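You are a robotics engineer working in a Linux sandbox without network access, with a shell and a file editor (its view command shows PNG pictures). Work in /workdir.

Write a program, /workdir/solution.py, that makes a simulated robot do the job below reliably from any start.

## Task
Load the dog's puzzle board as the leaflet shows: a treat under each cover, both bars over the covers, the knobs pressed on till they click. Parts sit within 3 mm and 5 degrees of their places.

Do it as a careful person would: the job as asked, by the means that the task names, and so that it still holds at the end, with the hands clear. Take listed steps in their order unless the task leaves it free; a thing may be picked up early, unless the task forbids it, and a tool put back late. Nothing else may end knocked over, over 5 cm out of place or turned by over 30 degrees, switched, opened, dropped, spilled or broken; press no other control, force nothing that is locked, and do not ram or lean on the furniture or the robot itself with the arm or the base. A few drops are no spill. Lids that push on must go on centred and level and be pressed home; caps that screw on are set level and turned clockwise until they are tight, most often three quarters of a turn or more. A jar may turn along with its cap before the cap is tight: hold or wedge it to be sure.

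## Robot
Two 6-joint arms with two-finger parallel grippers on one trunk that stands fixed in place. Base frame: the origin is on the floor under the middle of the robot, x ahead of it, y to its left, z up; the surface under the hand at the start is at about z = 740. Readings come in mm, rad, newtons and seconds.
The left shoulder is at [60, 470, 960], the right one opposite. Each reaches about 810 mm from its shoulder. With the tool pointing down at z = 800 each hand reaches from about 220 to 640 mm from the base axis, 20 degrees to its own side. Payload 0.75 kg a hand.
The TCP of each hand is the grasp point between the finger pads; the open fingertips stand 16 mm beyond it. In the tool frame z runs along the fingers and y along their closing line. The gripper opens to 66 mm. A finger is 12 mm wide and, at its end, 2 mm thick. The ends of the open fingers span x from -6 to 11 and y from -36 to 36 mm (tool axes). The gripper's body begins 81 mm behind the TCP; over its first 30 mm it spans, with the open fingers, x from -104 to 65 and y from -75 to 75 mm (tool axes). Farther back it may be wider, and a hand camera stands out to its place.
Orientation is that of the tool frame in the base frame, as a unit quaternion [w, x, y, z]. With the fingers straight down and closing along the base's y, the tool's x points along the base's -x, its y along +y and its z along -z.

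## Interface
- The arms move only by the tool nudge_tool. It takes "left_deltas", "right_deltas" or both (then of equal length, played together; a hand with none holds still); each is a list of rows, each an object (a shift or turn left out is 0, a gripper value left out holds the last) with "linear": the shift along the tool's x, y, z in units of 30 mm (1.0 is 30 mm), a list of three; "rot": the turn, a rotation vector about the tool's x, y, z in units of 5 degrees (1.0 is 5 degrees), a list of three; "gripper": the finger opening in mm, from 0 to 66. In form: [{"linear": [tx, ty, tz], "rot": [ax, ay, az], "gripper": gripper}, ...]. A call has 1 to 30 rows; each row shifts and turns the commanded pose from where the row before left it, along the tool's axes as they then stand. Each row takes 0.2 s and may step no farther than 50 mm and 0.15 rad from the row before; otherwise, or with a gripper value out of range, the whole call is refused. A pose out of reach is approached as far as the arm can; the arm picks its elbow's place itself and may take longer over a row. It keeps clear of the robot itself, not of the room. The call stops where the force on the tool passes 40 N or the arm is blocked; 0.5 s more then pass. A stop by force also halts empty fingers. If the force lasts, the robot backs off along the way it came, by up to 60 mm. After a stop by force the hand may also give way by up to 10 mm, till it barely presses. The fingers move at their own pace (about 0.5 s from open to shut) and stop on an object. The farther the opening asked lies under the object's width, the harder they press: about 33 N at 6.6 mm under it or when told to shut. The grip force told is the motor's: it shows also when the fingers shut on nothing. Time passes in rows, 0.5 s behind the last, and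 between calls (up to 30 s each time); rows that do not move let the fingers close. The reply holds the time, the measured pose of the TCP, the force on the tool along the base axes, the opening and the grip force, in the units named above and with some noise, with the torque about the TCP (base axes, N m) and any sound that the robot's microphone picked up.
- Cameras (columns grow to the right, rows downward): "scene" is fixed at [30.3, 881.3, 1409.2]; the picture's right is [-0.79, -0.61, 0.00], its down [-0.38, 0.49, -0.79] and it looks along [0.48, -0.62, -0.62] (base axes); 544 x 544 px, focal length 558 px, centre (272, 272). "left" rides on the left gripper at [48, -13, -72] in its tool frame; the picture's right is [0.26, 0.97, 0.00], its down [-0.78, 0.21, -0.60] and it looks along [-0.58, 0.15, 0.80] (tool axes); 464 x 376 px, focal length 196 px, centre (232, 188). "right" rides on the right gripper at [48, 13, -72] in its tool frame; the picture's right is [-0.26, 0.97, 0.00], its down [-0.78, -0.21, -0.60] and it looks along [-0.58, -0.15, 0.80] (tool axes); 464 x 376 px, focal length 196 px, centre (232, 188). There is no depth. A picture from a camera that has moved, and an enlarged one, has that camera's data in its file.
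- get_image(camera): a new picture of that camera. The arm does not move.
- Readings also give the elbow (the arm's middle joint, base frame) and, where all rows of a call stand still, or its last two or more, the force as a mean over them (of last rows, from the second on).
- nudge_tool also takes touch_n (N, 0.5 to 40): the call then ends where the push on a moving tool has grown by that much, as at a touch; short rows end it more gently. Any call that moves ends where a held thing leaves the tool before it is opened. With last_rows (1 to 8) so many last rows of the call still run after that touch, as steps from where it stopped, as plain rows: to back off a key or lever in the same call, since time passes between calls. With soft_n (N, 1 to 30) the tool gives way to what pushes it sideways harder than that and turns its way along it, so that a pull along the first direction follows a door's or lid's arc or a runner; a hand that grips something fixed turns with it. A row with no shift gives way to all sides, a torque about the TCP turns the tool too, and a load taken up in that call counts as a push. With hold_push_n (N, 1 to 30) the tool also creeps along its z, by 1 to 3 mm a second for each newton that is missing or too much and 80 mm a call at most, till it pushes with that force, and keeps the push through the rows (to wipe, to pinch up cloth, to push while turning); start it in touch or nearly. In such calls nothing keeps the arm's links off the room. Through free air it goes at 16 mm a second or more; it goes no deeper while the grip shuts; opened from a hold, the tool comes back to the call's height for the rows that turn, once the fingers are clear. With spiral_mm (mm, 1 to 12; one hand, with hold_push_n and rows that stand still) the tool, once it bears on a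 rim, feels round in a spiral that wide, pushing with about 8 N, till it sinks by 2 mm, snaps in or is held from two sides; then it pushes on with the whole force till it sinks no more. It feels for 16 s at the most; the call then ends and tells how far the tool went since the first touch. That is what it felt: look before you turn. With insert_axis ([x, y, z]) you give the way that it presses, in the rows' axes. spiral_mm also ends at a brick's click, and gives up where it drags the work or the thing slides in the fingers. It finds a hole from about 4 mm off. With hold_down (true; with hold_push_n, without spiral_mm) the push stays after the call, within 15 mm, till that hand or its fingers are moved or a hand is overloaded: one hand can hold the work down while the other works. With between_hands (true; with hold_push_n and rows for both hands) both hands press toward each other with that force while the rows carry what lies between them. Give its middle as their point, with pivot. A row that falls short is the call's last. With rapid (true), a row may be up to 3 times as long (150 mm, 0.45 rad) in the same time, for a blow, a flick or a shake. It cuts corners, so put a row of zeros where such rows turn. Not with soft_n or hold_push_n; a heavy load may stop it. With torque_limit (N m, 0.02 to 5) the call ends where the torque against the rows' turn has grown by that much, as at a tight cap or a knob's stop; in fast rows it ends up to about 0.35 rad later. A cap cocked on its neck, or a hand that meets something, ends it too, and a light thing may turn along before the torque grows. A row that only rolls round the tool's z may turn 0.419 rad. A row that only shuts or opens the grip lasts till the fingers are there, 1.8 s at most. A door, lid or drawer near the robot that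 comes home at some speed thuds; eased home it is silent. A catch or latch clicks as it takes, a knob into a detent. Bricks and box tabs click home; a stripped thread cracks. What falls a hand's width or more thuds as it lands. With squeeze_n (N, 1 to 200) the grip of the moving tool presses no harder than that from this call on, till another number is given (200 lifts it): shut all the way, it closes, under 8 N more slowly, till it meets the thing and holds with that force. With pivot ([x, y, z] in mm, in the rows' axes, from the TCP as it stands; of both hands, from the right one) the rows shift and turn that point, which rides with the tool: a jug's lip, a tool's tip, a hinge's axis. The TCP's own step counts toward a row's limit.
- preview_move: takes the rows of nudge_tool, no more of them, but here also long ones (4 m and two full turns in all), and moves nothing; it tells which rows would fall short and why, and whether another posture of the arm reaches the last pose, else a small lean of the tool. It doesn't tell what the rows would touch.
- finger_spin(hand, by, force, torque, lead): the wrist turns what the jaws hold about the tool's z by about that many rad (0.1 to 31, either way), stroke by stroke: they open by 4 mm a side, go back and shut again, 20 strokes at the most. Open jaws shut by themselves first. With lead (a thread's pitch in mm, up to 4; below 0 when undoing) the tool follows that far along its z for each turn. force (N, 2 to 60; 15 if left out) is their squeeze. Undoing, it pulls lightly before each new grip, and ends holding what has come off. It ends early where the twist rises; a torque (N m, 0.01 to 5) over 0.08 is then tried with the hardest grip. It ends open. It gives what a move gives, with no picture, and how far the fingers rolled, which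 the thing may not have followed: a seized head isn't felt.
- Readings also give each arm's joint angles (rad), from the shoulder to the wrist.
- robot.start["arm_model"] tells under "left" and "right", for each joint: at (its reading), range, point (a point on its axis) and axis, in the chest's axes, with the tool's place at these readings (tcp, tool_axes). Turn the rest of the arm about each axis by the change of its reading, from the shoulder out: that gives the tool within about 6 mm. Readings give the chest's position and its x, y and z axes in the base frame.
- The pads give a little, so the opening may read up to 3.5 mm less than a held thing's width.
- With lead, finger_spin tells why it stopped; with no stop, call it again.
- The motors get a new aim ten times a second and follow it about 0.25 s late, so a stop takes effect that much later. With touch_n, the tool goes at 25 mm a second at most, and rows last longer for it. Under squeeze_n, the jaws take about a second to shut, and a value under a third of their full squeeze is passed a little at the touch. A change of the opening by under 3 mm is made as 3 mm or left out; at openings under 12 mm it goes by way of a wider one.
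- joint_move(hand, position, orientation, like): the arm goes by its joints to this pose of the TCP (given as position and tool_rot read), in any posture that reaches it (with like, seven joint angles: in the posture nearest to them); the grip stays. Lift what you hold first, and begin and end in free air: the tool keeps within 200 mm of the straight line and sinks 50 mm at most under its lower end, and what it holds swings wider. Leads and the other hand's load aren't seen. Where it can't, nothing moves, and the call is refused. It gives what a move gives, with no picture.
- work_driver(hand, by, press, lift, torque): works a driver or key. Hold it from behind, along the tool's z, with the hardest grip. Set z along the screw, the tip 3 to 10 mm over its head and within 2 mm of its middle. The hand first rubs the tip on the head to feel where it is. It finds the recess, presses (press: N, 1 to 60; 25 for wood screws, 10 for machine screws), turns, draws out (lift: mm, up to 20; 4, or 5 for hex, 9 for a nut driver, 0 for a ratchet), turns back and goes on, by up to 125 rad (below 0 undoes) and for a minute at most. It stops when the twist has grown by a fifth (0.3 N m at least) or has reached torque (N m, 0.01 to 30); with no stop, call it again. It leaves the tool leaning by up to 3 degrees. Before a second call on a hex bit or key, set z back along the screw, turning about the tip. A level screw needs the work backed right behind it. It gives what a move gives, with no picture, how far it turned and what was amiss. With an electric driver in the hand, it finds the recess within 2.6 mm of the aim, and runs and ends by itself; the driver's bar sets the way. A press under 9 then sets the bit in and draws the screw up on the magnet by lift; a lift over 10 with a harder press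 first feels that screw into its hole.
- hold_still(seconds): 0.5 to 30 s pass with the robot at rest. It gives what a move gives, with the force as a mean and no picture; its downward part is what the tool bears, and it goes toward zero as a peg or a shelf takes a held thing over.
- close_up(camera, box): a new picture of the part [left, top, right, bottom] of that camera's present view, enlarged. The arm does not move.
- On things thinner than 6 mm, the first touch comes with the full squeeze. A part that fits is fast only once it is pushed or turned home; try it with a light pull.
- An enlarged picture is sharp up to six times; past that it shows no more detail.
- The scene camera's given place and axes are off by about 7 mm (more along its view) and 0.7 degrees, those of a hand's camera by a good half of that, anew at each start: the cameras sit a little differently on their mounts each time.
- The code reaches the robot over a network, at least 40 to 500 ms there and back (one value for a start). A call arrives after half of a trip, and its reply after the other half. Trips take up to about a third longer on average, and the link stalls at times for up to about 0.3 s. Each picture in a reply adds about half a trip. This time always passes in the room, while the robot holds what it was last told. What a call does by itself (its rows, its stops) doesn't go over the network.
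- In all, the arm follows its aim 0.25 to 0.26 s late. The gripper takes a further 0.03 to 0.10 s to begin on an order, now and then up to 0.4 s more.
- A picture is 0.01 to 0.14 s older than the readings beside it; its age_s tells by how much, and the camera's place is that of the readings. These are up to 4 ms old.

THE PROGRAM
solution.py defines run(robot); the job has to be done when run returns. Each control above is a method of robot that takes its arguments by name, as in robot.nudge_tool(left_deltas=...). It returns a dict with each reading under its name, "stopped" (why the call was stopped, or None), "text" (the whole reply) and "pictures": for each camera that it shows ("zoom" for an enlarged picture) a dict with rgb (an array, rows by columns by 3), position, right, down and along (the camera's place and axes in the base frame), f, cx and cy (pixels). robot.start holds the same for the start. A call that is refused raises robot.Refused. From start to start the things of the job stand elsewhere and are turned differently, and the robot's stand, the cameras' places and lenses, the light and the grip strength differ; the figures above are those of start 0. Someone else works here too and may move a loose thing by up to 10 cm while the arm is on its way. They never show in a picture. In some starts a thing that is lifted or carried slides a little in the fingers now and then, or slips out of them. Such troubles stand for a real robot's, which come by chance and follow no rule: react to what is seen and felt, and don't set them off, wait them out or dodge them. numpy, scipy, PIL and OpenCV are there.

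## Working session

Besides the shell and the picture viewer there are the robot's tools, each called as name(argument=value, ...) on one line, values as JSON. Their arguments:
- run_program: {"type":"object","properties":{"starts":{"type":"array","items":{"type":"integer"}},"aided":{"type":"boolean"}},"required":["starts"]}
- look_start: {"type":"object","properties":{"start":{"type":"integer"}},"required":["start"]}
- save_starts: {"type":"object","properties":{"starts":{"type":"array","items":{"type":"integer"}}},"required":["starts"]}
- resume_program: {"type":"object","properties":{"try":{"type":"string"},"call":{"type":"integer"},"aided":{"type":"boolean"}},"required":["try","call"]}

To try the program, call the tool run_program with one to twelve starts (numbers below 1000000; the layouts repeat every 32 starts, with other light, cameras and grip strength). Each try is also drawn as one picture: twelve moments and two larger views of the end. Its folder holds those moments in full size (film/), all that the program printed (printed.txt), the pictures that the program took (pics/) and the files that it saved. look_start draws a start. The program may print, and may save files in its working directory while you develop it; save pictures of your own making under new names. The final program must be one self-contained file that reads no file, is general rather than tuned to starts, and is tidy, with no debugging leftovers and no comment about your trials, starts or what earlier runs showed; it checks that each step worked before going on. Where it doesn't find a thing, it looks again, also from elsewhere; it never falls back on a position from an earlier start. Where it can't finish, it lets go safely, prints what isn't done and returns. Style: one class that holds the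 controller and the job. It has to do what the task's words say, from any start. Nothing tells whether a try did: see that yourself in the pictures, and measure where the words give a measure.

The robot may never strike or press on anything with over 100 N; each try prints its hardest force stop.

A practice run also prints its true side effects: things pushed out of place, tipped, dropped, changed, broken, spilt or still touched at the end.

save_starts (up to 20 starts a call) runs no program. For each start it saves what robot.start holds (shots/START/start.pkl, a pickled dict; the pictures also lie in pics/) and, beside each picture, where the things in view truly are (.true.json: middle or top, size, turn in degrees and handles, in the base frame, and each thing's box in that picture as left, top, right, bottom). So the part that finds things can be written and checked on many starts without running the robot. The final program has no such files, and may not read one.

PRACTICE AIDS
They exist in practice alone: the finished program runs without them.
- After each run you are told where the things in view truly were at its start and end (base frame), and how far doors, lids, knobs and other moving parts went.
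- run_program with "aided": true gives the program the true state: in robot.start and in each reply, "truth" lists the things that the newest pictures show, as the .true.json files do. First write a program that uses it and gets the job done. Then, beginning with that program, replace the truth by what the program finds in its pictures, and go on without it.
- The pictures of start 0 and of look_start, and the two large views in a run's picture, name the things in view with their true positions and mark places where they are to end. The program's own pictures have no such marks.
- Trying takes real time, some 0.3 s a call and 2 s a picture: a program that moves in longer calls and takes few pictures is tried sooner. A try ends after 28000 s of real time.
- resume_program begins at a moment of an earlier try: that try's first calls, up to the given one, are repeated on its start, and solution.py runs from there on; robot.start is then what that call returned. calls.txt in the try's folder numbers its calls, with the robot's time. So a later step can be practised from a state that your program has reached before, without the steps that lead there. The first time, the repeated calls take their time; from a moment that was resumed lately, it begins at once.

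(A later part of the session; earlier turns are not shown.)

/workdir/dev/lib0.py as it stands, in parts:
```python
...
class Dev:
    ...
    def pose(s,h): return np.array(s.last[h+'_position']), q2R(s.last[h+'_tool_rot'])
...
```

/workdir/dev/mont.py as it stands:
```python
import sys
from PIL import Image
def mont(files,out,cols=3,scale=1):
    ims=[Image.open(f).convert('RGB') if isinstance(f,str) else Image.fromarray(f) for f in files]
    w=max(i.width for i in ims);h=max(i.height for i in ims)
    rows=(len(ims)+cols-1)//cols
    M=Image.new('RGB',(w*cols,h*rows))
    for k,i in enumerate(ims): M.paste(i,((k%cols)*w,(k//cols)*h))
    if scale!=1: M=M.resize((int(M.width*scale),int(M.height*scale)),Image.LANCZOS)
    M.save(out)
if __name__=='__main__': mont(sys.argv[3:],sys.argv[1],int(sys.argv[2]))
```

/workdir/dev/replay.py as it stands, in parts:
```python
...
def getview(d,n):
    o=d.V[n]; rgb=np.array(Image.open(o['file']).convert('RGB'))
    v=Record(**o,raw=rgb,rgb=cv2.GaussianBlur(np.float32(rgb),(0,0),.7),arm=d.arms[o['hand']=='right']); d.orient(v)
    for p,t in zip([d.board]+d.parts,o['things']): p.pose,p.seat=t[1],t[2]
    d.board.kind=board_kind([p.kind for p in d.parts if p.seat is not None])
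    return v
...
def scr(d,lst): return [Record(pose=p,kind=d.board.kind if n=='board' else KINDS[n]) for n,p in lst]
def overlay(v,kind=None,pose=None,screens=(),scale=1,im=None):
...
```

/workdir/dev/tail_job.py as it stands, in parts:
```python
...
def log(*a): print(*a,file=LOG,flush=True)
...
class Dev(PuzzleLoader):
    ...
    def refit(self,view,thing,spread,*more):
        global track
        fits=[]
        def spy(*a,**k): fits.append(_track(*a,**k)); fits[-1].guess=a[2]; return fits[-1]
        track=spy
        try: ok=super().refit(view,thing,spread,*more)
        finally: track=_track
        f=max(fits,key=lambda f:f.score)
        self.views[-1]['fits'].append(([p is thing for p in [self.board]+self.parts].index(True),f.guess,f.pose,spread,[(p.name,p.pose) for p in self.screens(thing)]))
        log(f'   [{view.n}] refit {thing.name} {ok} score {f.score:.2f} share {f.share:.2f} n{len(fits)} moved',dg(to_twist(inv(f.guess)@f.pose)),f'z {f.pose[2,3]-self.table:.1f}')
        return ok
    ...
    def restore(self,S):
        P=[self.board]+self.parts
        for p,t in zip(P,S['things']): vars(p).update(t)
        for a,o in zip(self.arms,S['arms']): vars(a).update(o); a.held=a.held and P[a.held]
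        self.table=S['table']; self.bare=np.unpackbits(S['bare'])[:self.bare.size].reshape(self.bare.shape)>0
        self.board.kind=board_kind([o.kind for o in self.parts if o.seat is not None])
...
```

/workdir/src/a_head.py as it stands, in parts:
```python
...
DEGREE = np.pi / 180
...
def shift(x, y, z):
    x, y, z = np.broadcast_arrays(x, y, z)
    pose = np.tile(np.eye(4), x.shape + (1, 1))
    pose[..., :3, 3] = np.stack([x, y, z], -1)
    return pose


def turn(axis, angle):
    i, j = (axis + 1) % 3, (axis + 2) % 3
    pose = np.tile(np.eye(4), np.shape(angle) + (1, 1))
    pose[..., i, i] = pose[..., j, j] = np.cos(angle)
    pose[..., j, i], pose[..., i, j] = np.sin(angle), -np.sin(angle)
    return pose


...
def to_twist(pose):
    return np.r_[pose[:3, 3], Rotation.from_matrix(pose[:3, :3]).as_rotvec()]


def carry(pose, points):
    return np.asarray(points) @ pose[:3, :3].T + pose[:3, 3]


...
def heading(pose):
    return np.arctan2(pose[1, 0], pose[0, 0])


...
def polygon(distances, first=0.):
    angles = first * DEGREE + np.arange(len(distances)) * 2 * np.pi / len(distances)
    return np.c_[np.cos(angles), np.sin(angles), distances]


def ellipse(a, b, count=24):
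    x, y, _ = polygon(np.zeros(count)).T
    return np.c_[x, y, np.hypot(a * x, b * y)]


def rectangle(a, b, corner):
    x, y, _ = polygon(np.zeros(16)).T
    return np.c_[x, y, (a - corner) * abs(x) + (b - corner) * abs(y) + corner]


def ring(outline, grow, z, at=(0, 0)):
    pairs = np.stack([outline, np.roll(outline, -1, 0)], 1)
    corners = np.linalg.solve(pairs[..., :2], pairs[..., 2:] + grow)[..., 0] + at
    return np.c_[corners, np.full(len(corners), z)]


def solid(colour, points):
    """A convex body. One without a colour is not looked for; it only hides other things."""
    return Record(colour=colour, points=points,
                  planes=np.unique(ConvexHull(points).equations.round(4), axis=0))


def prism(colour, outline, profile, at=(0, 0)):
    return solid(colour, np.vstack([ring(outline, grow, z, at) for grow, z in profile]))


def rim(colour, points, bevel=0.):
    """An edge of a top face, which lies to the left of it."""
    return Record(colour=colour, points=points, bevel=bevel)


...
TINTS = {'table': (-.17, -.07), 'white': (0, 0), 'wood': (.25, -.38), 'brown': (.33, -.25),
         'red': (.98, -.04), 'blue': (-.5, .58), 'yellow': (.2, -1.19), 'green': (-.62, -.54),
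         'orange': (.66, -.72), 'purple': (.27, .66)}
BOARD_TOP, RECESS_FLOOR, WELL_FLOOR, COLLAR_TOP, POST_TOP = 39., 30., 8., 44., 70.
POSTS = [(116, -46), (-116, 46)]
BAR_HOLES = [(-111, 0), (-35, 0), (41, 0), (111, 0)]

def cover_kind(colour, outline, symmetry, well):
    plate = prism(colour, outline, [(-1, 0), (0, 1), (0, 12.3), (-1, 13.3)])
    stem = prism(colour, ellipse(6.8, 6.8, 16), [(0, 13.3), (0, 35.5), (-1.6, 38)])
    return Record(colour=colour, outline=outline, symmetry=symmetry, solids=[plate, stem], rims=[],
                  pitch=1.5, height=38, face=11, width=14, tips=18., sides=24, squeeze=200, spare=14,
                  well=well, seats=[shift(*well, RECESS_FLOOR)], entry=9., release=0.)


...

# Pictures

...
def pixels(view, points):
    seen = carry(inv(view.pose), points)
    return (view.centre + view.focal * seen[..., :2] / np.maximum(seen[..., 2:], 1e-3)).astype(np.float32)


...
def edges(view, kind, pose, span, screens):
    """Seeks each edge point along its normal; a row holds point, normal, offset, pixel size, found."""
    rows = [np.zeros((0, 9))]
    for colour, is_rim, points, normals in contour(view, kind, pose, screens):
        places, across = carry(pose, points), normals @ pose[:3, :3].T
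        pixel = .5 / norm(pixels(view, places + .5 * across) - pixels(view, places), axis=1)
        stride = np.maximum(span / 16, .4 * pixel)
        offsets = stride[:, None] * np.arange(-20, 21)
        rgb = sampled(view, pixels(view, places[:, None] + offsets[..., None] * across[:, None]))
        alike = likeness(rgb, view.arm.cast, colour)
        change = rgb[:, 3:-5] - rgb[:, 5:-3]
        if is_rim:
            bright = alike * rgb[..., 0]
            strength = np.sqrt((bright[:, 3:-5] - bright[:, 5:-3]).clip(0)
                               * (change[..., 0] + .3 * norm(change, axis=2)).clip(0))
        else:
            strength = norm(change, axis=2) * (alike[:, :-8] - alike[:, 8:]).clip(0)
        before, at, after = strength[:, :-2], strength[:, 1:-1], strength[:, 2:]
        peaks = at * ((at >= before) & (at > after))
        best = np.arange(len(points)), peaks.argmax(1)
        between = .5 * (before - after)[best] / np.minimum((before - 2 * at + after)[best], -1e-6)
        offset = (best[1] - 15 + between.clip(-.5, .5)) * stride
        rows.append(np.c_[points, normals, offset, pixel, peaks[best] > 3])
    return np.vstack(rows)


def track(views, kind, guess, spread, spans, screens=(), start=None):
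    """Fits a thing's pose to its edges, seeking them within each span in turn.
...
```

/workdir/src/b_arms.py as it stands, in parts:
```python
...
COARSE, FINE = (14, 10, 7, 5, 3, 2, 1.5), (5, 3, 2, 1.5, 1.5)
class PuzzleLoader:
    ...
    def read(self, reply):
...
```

View /workdir/tmp/b.png

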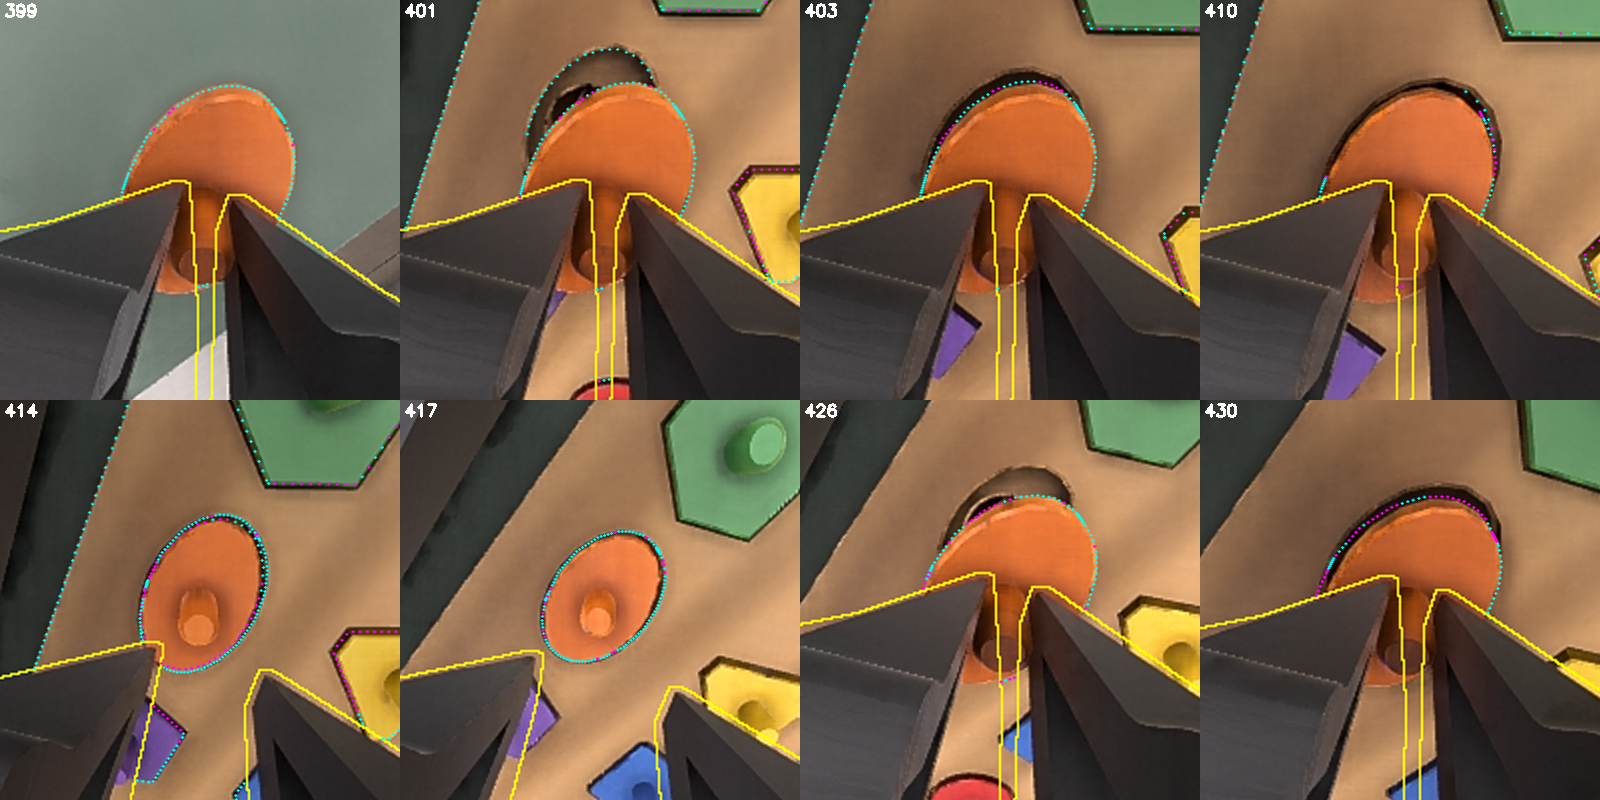

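View /workdir/tmp/a.png

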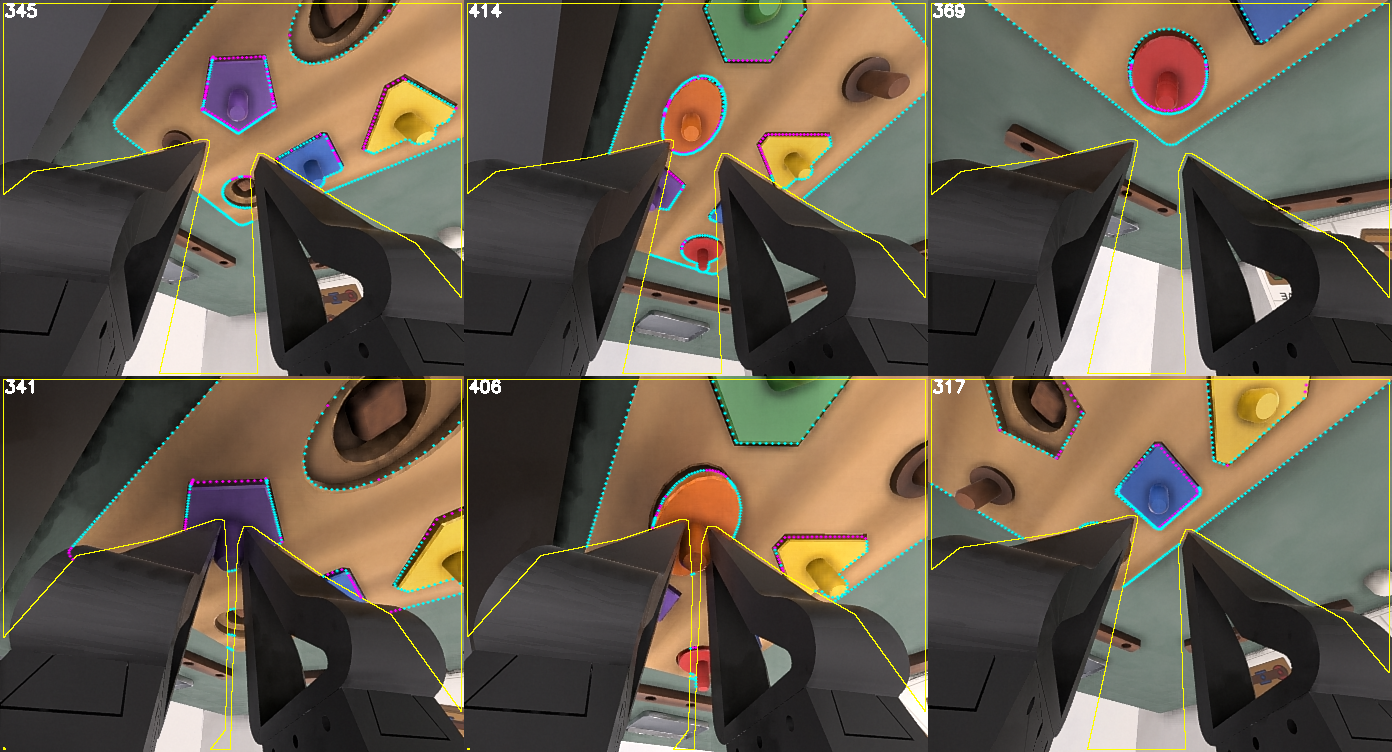

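```bash
cd /workdir && grep -E "SETBACK|RESULT|FIT|APPROACH|DRAG" runs/015_start10/log.txt | cut -c1-150 | awk 'NR<22 || NR>62' | head -70; cat dev/p1.py
```

```text
DRAG board [466.9  16.9 741.7] -162 140.20826139302957 (array([103.9,  44.6]), array([-144.9,   38.8,    0.0]))
[63] APPROACH board right at [466.9  16.9 741.7] -162 lean 0 gap 0 t 161.2
DRAG board [353.4  19.7 741.3] 177 50.7608686647342 None
[80] APPROACH treat right at [ 583.4 -438.2  745.3] -7 lean 0 gap 39 t 223.6
[92] FIT treat right [106.0  46.0   8.0] lean 0
[105] APPROACH treat right at [ 533.2 -422.2  745.8] 16 lean 0 gap 39 t 267.0
[117] FIT treat right [30.0 46.0  8.0] lean 0
[129] APPROACH treat right at [ 554.8 -379.1  745.1] -17 lean 5 gap 39 t 307.0
[140] FIT treat right [-46.0  46.0   8.0] lean 5
[152] APPROACH treat right at [ 600.7 -394.1  745.2] 59 lean 10 gap 39 t 345.4
[163] FIT treat right [ 46.0 -46.0   8.0] lean 10
[184] APPROACH treat right at [ 509.1 -364.2  745.1] -16 lean 20 gap 39 t 393.4
[195] FIT treat right [-30.0 -46.0   8.0] lean 20
[209] APPROACH treat right at [ 494.3 -410.0  745.1] -30 lean 0 gap 39 t 435.1
[227] APPROACH treat right at [ 440.6 -294.0  741.3] -62 lean 0 gap 39 t 467.5
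[245] APPROACH treat right at [ 435.8 -284.1  740.7] 19 lean 0 gap 39 t 498.0
[265] APPROACH treat right at [ 432.9 -291.6  741.6] -15 lean 0 gap 39 t 531.4
[284] APPROACH treat right at [ 432.9 -297.0  740.2] 22 lean 0 gap 39 t 561.1
[303] APPROACH treat right at [ 444.8 -288.7  741.4] -41 lean 0 gap 39 t 591.0
[321] APPROACH treat right at [ 417.0 -284.6  741.1] -21 lean 0 gap 39 t 622.3
[339] APPROACH treat right at [ 435.7 -291.7  739.1] 101 lean 0 gap 39 t 656.9
[955] SETBACK the triangle cover did not go in
exec(open('dev/replay.py').read())
import json,time
def world(s):
    d=PuzzleLoader(Fake())
    things=[]
    for f in sorted(__import__('glob').glob(f'shots/{s}/pics/*true.json')):
        for t in json.load(open(f))['things']:
            if not any(norm(np.subtract(t['centre'],u['centre']))<3 for u in things): things.append(t)
    for t in things:
        P=shift(*t['centre'][:2],t['foot_top_z'][0])@turn(2,t['yaw']*DEGREE)
        n=t['name'].replace('dog ','').replace('lock ','').replace('puzzle ','')
        c=[p for p in [d.board]+d.parts if p.name==n and p.pose is None]
        if c: c[0].pose=P
    d.table=d.board.pose[2,3]
    bare=np.uint8((CELLS[...,0]>172)&(CELLS[...,0]<850)&(CELLS[...,1]>-480)&(CELLS[...,1]<720)&~((CELLS[...,0]>735)&(abs(CELLS[...,1])<205)))
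    for p in [d.board]+d.parts:
        if p.pose is not None: paint(bare,carry(p.pose,ring(p.kind.outline,30 if p.kind is TREAT else 5,0)),0)
    d.bare=bare>0
    for a in d.arms: a.gap=30
    return d
def simdrag(thing,pl):
    hole=(pl.grasp@np.r_[PAD,1])[:2]; start=carry(thing.pose,[*hole,0]); yaw=heading(thing.pose); n=40
    for k in range(n):
        lever=turn(2,yaw)[:3,:2]@hole; yaw+=np.cross(lever,pl.way/n)[2]/(thing.kind.outline[0,2]**2+norm(hole)**2)
    return shift(*(start+pl.way))@turn(2,yaw)@shift(*-hole,0)
def free(d,p):
    b=np.uint8(d.bare); paint(b,carry(p.pose,ring(p.kind.outline,8,0)),1); d.bare=b>0
if __name__=='__main__':
  for s in range(16):
    d=world(s); t=time.time()
    out=f'{s} board {d.board.pose[:2,3]} {heading(d.board.pose)/DEGREE:.0f} r={d.remoteness(d.board,*flat(d.board.pose)):.0f}'
    for _ in range(5):
        pl=d.choose_drag(d.board,WELLS,20)
        if not pl: break
        free(d,d.board); d.board.pose=simdrag(d.board,pl)
        out+=f' | {pl.arm.hand[0]} lean {180-tilt(pl.grasp)/DEGREE:.0f} {norm(pl.way):.0f}mm -> {d.board.pose[:2,3].round()} {heading(d.board.pose)/DEGREE:.0f} r={d.remoteness(d.board,*flat(d.board.pose)):.0f}'
    print(out,f'{time.time()-t:.1f}s'); out='    '; t=time.time()
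    for p in d.parts:
        if p.pose is None: out+=f' {p.name[:3]}:?'; continue
        F=d.fittings(p.kind)
        pl=d.choose_grasp(p,d.board.pose@F,0,STEEPEST); out+=f' {p.name[:3]}:'
        if pl is None:
            places,extra=d.stopovers(p)
            pl=d.choose_grasp(p,places,extra,55)
            out+='S'
            if pl is None and p.kind is BAR:
                pl=d.choose_drag(p,BAR_HOLES,4)
                if pl:
                    free(d,p); p.pose=simdrag(p,pl); out+=f'DRAG{pl.arm.hand[0]}{180-tilt(pl.grasp)/DEGREE:.0f},{norm(pl.way):.0f}>'
                    pl=d.choose_grasp(p,d.board.pose@F,0,STEEPEST); out+='ok' if pl else 'again'
                    continue
            if pl is None: out+='!!!NONE'; continue
            pl.arm.held,pl.arm.hold=p,inv(pl.grasp); k=d.choose_place(pl.arm,places,extra); pl.arm.held=None
            out+=f'{pl.arm.hand[0]}{180-tilt(pl.grasp)/DEGREE:.0f}>'
            free(d,p); p.pose=places[k]
            pl=d.choose_grasp(p,d.board.pose@F,0,STEEPEST)
            if pl is None: out+='!!!NONE'; continue
        out+=f'{pl.arm.hand[0]}{180-tilt(pl.grasp)/DEGREE:.0f}({pl.cost:.0f})'
        pl.arm.held,pl.arm.hold=p,inv(pl.grasp); k=d.choose_place(pl.arm,d.board.pose@F,0); pl.arm.held=None
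        free(d,p); p.seat=F[k]
    print(out,f'{time.time()-t:.1f}s')
```

```bash
cd /workdir && python3 - <<'E'
import re
s=open('src/a_head.py').read()
s=s.replace("""            bright = alike * rgb[..., 0]
            strength = np.sqrt((bright[:, 3:-5] - bright[:, 5:-3]).clip(0)
                               * (change[..., 0] + .3 * norm(change, axis=2)).clip(0))""","""            channel = np.insert(TINTS[colour], 1, 0).argmax()
            bright = alike * rgb[..., channel]
            strength = np.sqrt((bright[:, 3:-5] - bright[:, 5:-3]).clip(0)
                               * (change[..., channel] + .3 * norm(change, axis=2)).clip(0))""")
open('src/a_head.py','w').write(s)
s=open('dev/tail_job.py').read()
s=s.replace("""        f=max(fits,key=lambda f:f.score)
""","""        f=max(fits,key=lambda f:f.score); keep=thing.pose
""").replace("""        log(f'   [{view.n}] refit""","""        thing.pose=keep
        log(f'   [{view.n}] refit""")
open('dev/tail_job.py','w').write(s)
E
cat > dev/t10.py <<'E'
exec(open('dev/replay.py').read())
def top(kind,g,z,stem):
    r=[rim(kind.colour,ring(kind.outline,g,z))]
    if stem: r.append(rim(kind.colour,ring(ellipse(5.4,5.4,16),0,38)))
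    return Record(outline=kind.outline,solids=[solid(None,kind.solids[1].points-[0,0,.6])],rims=r,pitch=1.5)
ims=[]
for run in ('015_start4','015_start10'):
    d,L=restore(run)
    for o in L['views']:
        ks=[f[0] for f in o['fits']]
        if len(ks)==2 and ks[0]==0 and 7<=ks[1]<=12 or o['n'] in (417,419) and run=='015_start4':
            v=getview(d,o['n']); P=[d.board]+d.parts; part=P[ks[-1]]; kind=part.kind
            d.board.pose=o['fits'][0][2] if ks[0]==0 else d.board.pose
            seat=d.board.pose@kind.seats[0]
            out=f'{run[-2:]} {o["n"]} {part.name[:5]}'
            for g,z,stem in ((-.5,12.8,0),(0,12.3,0),(-.5,12.8,1)):
                K=top(kind,g,z,stem)
                f=track([v],K,seat,(3,4,5,6),FINE); t=to_twist(inv(seat)@f.pose); t[3:]/=DEGREE
                out+=f' | {f.score:.2f} {f.share:.2f} '+np.array2string(t,precision=1,floatmode='fixed')
            print(out)
            im=overlay(v,K,f.pose,(),3); c=np.int32(pixels(v,carry(f.pose,[0,0,12]))*3); h=190; c=np.clip(c,h,np.array(im.shape[1::-1])-h); ims.append(im[c[1]-h:c[1]+h,c[0]-h:c[0]+h])
mont(ims,'tmp/a.png',4)
E
python3 dev/t10.py
```

```text
t4 256 hexag | 0.98 0.90 [ 0.3  0.8  1.1  0.6 -0.5 -0.4] | 0.99 0.93 [-0.5  0.3 -1.2  0.8 -0.7 -0.5] | 0.96 1.07 [ 0.5  0.9  1.5  0.9 -1.3 -0.4]
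t4 293 trian | 1.00 0.98 [ 0.2 -0.5  2.1 -1.2  0.6 -0.5] | 1.00 1.00 [-0.6 -0.9 -0.2 -1.1 -0.7 -0.3] | 0.96 1.12 [ 0.3 -0.6  2.2 -2.2 -0.0 -0.3]
t4 317 squar | 1.00 0.98 [ 3.5  1.0  2.7  0.2  0.9 -0.0] | 1.00 1.00 [2.8 0.4 0.4 0.6 0.5 0.0] | 0.91 1.07 [ 3.6  1.1  2.8  0.4  0.7 -0.0]
t4 345 penta | 1.00 0.97 [ 0.9  0.3  1.8 -0.9 -0.8  0.0] | 1.00 1.00 [ 0.2 -0.5 -0.6 -0.5 -1.0  0.0] | 0.96 1.12 [ 1.0  0.7  2.4  1.1 -0.3 -0.3]
t4 369 round | 1.00 0.98 [ 0.6 -0.5  0.2  1.4 -0.1  1.1] | 1.00 1.00 [-0.3 -1.2 -1.6  1.5 -0.4  1.0] | 0.91 1.08 [ 1.1 -0.1  1.2  1.6 -1.5  1.5]
t4 414 oval  | 0.99 0.90 [ 0.7  0.6  1.0 -1.0 -0.1  3.0] | 0.99 0.91 [-0.1  0.4 -1.4  0.0  0.2  3.0] | 0.98 1.10 [ 1.0  0.9  1.6  0.1 -1.4  3.3]
t4 417 oval  | 1.00 0.98 [ 0.5  0.7  1.3 -2.1 -0.4  2.8] | 0.99 0.99 [-0.1  0.5 -1.3 -0.5 -0.4  3.0] | 0.97 1.15 [ 0.6  1.1  1.7 -0.3 -0.7  3.1]
t4 419 oval  | 1.00 0.85 [ 0.8  0.6  0.5 -1.7 -0.0  2.9] | 1.00 0.87 [ 0.1  0.3 -1.3 -0.4  0.3  2.9] | 0.97 1.03 [ 0.9  1.1  0.9  0.9 -0.0  3.4]
10 893 hexag | 1.00 0.92 [ 0.7 -1.1  1.8  1.7  0.8 -0.1] | 0.99 0.93 [ 0.2 -0.7 -0.3  1.2  0.3  0.0] | 0.95 1.05 [ 1.1 -1.5  2.8  0.2 -0.9 -0.1]
10 936 round | 1.00 0.98 [ 1.1 -1.1  1.3  0.3  0.1 -0.2] | 1.00 1.00 [ 0.3 -0.5 -0.7  0.3 -0.4 -0.4] | 0.95 1.14 [ 1.4 -1.1  1.7  0.6 -1.0 -0.5]
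```

View /workdir/tmp/a.png

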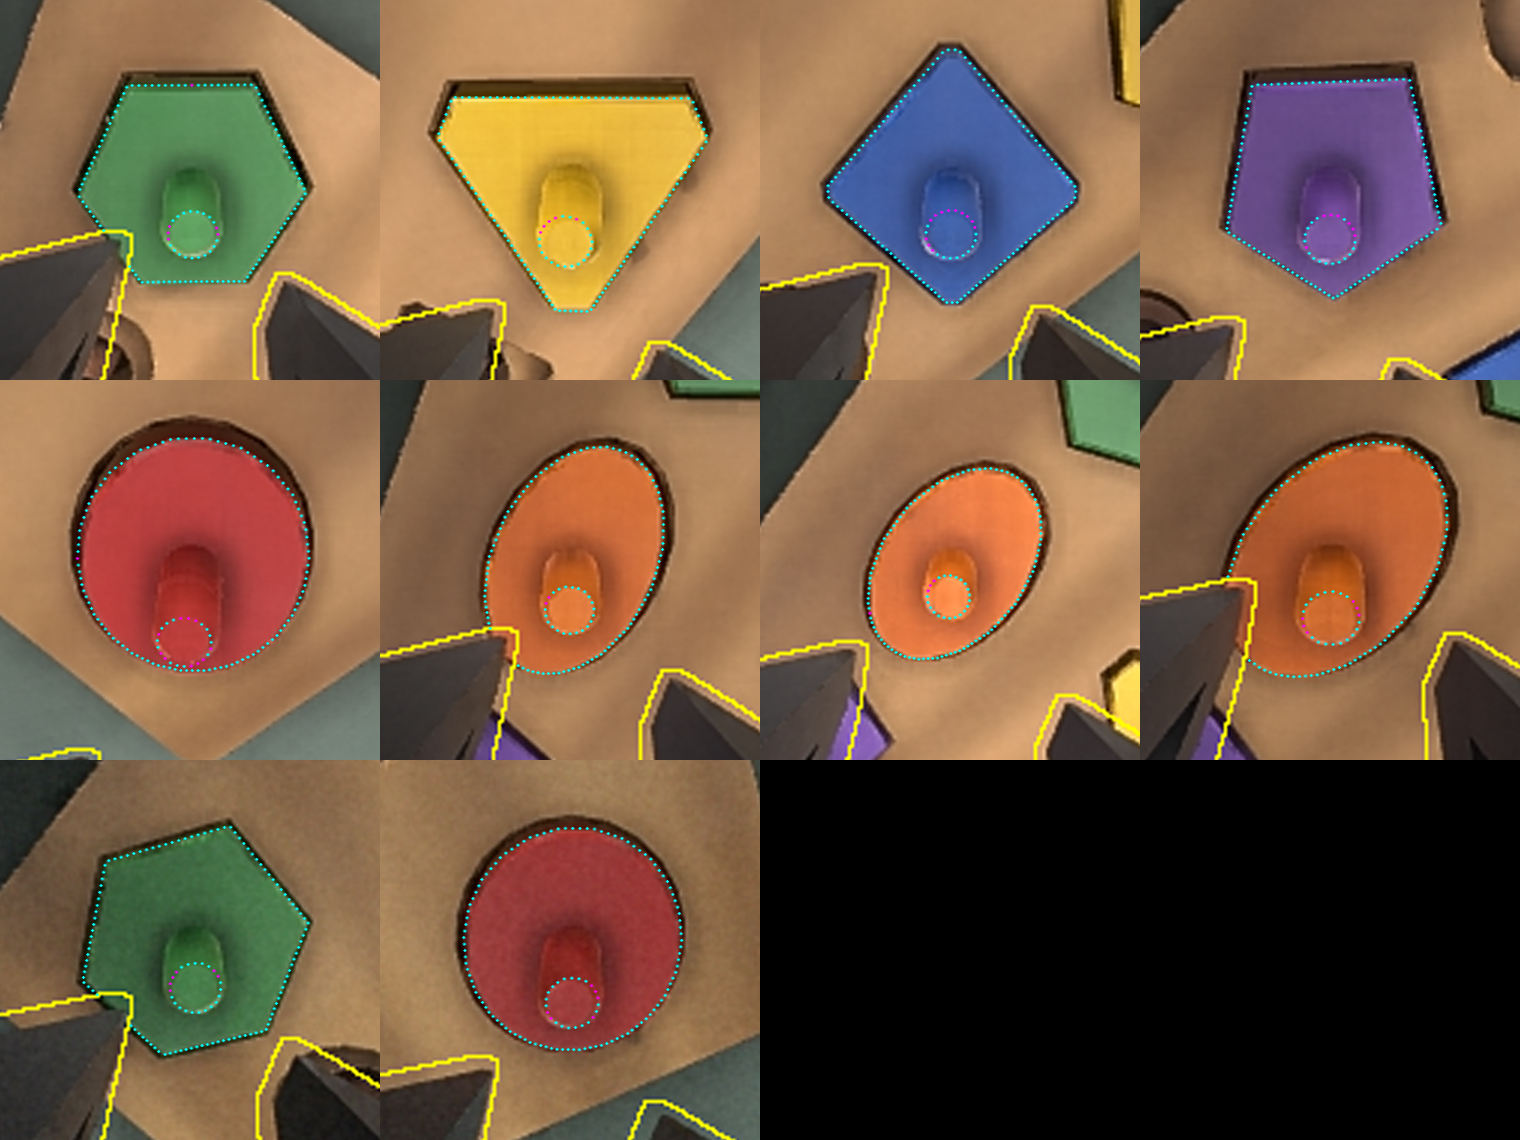

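```bash
cd /workdir && python3 - <<'E'
s=open('src/a_head.py').read()
a=s.index("def cover_kind"); b=s.index("# Pictures")
s=s[:a]+'''def top_face(colour, outline, edge, pitch, solids=()):
    """How a part looks where its sides are in deep shade."""
    return Record(outline=outline, rims=[rim(colour, edge)], pitch=pitch,
                  solids=[solid(None, body.points) for body in solids])


def cover_kind(colour, outline, symmetry, well):
    plate = prism(colour, outline, [(-1, 0), (0, 1), (0, 12.3), (-1, 13.3)])
    stem = prism(colour, ellipse(6.8, 6.8, 16), [(0, 13.3), (0, 35.5), (-1.6, 38)])
    return Record(colour=colour, outline=outline, symmetry=symmetry, solids=[plate, stem], rims=[],
                  seated=top_face(colour, outline, ring(outline, -.15, 12.5), 1.5, [stem]),
                  pitch=1.5, height=38, face=11, width=14, tips=18., sides=24, squeeze=200, spare=14,
                  well=well, seats=[shift(*well, RECESS_FLOOR)], entry=9., release=0.)


# A kind tells how a part looks (face: the height at which it is sought), how it is gripped (tips: the
# fingertips' height on it), and how far above its seat it begins to enter and is let go.
COVERS = {
    'round cover': cover_kind('red', ellipse(25.9, 25.9), 24, (-106, -46)),
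    'square cover': cover_kind('blue', polygon([23.4, 31.4] * 4), 4, (-30, -46)),
    'triangle cover': cover_kind('yellow', polygon([32.5, 20.5] * 3, 90), 3, (46, -46)),
    'pentagon cover': cover_kind('purple', polygon([23.9] * 5, -90), 5, (-46, 46)),
    'oval cover': cover_kind('orange', ellipse(30.9, 20.9), 2, (30, 46)),
    'hexagon cover': cover_kind('green', polygon([25.5] * 6, 90), 6, (106, 46))}
WELLS = [kind.well for kind in COVERS.values()]
TREAT_OUTLINE, BAR_OUTLINE = rectangle(8.4, 8.4, 3.4), rectangle(135, 16, 5.5)
TREAT = Record(colour='brown', outline=TREAT_OUTLINE, symmetry=4, rims=[],
               solids=[prism('brown', TREAT_OUTLINE, [(-2.7, 0), (0, 3), (0, 14), (-2.7, 17)])],
               seated=top_face('brown', TREAT_OUTLINE, ring(TREAT_OUTLINE, 0, 15), 1.),
               pitch=1., height=17, face=13, width=17, tips=8.5, sides=4, squeeze=4, spare=4.5,
               seats=[shift(*well, WELL_FLOOR) for well in WELLS], entry=22., release=5.)
BAR = Record(colour='brown', outline=BAR_OUTLINE, symmetry=1,
             solids=[prism('brown', BAR_OUTLINE, [(0, 0), (0, 14)])],
             rims=[rim('brown', ring(ellipse(8.5, 8.5), 0, 14, hole)[::-1]) for hole in BAR_HOLES],
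             pitch=2.5, height=14, face=10, width=32, tips=3., sides=2, squeeze=200, spare=14,
             seats=[turn(2, yaw) @ shift(5, -46, COLLAR_TOP) for yaw in (0, np.pi)], entry=26., release=0.)
KNOB = Record(colour='white', outline=ellipse(15, 15), symmetry=24, rims=[],
              solids=[prism('white', ellipse(15, 15), [(-1.5, 0), (0, 2), (0, 21), (-3.4, 26)])],
              pitch=1.5, height=26, face=13, width=30, tips=6., sides=24, squeeze=200, spare=14,
              seats=[shift(*post, COLLAR_TOP + BAR.height) for post in POSTS], entry=12., release=0.)
BAR.seated, KNOB.seated = BAR, KNOB


def board_kind(covered=()):
    """The board, with these kinds of cover in their recesses."""
    outline = rectangle(150, 95, 9)
    rims = [rim('wood', ring(outline, 0, BOARD_TOP))]
    solids = [prism(None, outline, [(0, 0), (0, BOARD_TOP - 2)])]
    for post in POSTS:
        solids.append(prism(None, ellipse(7, 7, 12), [(0, BOARD_TOP), (0, POST_TOP)], post))
    for kind in COVERS.values():
        if any(kind is other for other in covered):
            rims.append(rim(kind.colour, carry(kind.seats[0], kind.seated.rims[0].points)))
            solids.append(solid(None, carry(kind.seats[0], kind.seated.solids[0].points)))
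        else:
            rims.append(rim('wood', ring(kind.outline, 2.05, BOARD_TOP, kind.well)[::-1], 1.5))
    return Record(colour='wood', outline=outline, symmetry=1, rims=rims, solids=solids, pitch=3.,
                  height=POST_TOP, face=BOARD_TOP)


'''+s[b:]
open('src/a_head.py','w').write(s)
E
cat > dev/t11.py <<'E'
exec(open('dev/replay.py').read())
for run in ('015_start4',):
    d,L=restore(run)
    for o in L['views']:
        ks=[f[0] for f in o['fits']]
        if 0 in ks and o['n']>255:
            v=getview(d,o['n']); f=o['fits'][ks.index(0)]
            g=track([v],d.board.kind,f[1],f[3],FINE,scr(d,f[4])); t=to_twist(inv(f[2])@g.pose); t[3:]/=DEGREE
            print(o['n'],f'{g.score:.2f} {g.share:.2f}',t,g.pose[:3,3],f'{heading(g.pose)/DEGREE:.2f}')
E
python3 dev/t11.py
```

```text
256 0.85 0.98 [0. 0. 0. 0. 0. 0.] [294.25   7.25 741.68] 88.89
269 0.95 0.71 [ 0.  0.  0. -0.  0. -0.] [295.38   7.71 741.  ] 89.04
271 0.88 0.46 [ 0.  0.  0.  0. -0.  0.] [295.37   8.96 741.6 ] 89.14
273 0.86 0.35 [ 0. -0.  0. -0. -0. -0.] [295.05   8.44 741.25] 89.00
278 0.91 0.46 [-0.  0.  0. -0. -0. -0.] [295.39   8.76 741.2 ] 89.10
281 0.87 0.38 [-0.06 -0.02 -0.01 -0.01  0.01 -0.  ] [295.47   8.88 741.39] 89.13
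284 0.91 0.68 [ 0.  0.  0. -0.  0.  0.] [295.17   8.16 741.32] 89.08
286 0.90 0.47 [ 0. -0.  0.  0. -0. -0.] [295.32   8.39 741.32] 89.04
289 0.86 0.33 [ 0.  0.  0. -0.  0. -0.] [295.22   8.79 741.49] 89.09
293 0.80 0.80 [ 0.  0.  0. -0. -0.  0.] [295.25   8.18 741.39] 89.04
308 0.97 0.52 [-0.13 -0.05 -0.13  0.02  0.01 -0.07] [295.61   8.04 741.25] 88.83
310 0.90 0.42 [-0.34 -0.13 -0.3  -0.12  0.09 -0.11] [295.53   7.99 741.09] 88.88
313 0.93 0.28 [ 0.58  0.09  0.39  0.2  -0.05  0.15] [295.85   7.34 740.67] 88.72
317 0.72 0.54 [ 1.36  0.06  0.6   0.78 -0.04  0.08] [295.79   7.27 741.07] 88.92
334 0.92 0.73 [-0.02  0.01 -0.06 -0.04  0.01  0.02] [296.     7.   740.28] 88.80
336 0.89 0.54 [-0.13 -0.13 -0.25 -0.07  0.05 -0.06] [295.93   6.98 740.29] 88.80
338 0.91 0.53 [-0.11 -0.12 -0.29 -0.08  0.   -0.06] [296.15   7.08 740.16] 88.77
341 0.81 0.42 [ 0.09 -0.03 -0.09 -0.07 -0.01  0.02] [295.99   6.93 740.17] 88.73
345 0.74 0.80 [-0.03 -0.06 -0.15 -0.04  0.05 -0.04] [295.94   6.75 740.58] 88.83
359 0.95 0.34 [-0.03 -0.04 -0.05 -0.01  0.01 -0.02] [295.78   7.89 740.66] 89.07
361 0.99 0.34 [-0.11  0.03 -0.08 -0.04 -0.02  0.05] [296.08   8.13 740.6 ] 89.08
365 1.00 0.29 [-0.09  0.01  0.   -0.02 -0.03 -0.02] [295.59   8.26 740.77] 89.04
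369 0.81 0.43 [ 0.01 -0.09  0.01  0.05  0.01 -0.05] [295.43   8.43 741.75] 88.95
401 0.99 0.60 [-0.17  0.01  0.23  0.19 -0.05  0.03] [295.33   7.1  740.73] 89.14
403 0.97 0.40 [ 0.   -0.04  0.23  0.13  0.01  0.1 ] [295.4    6.85 740.97] 89.14
406 0.97 0.39 [-0.2  -0.   -0.17 -0.08 -0.08 -0.02] [295.59   6.59 740.79] 89.20
410 0.93 0.35 [-0.46 -0.14  0.1   0.12 -0.1   0.15] [295.48   6.68 740.7 ] 89.12
414 0.84 0.84 [ 0.1   0.05  0.09  0.14  0.02 -0.1 ] [295.35   7.05 740.84] 88.98
428 1.00 0.70 [-0.32  0.11  0.27  0.17 -0.13  0.07] [295.15   6.99 740.7 ] 89.04
432 0.98 0.69 [-0.4   0.14  0.31  0.23 -0.19  0.11] [295.09   6.96 740.61] 89.09
```

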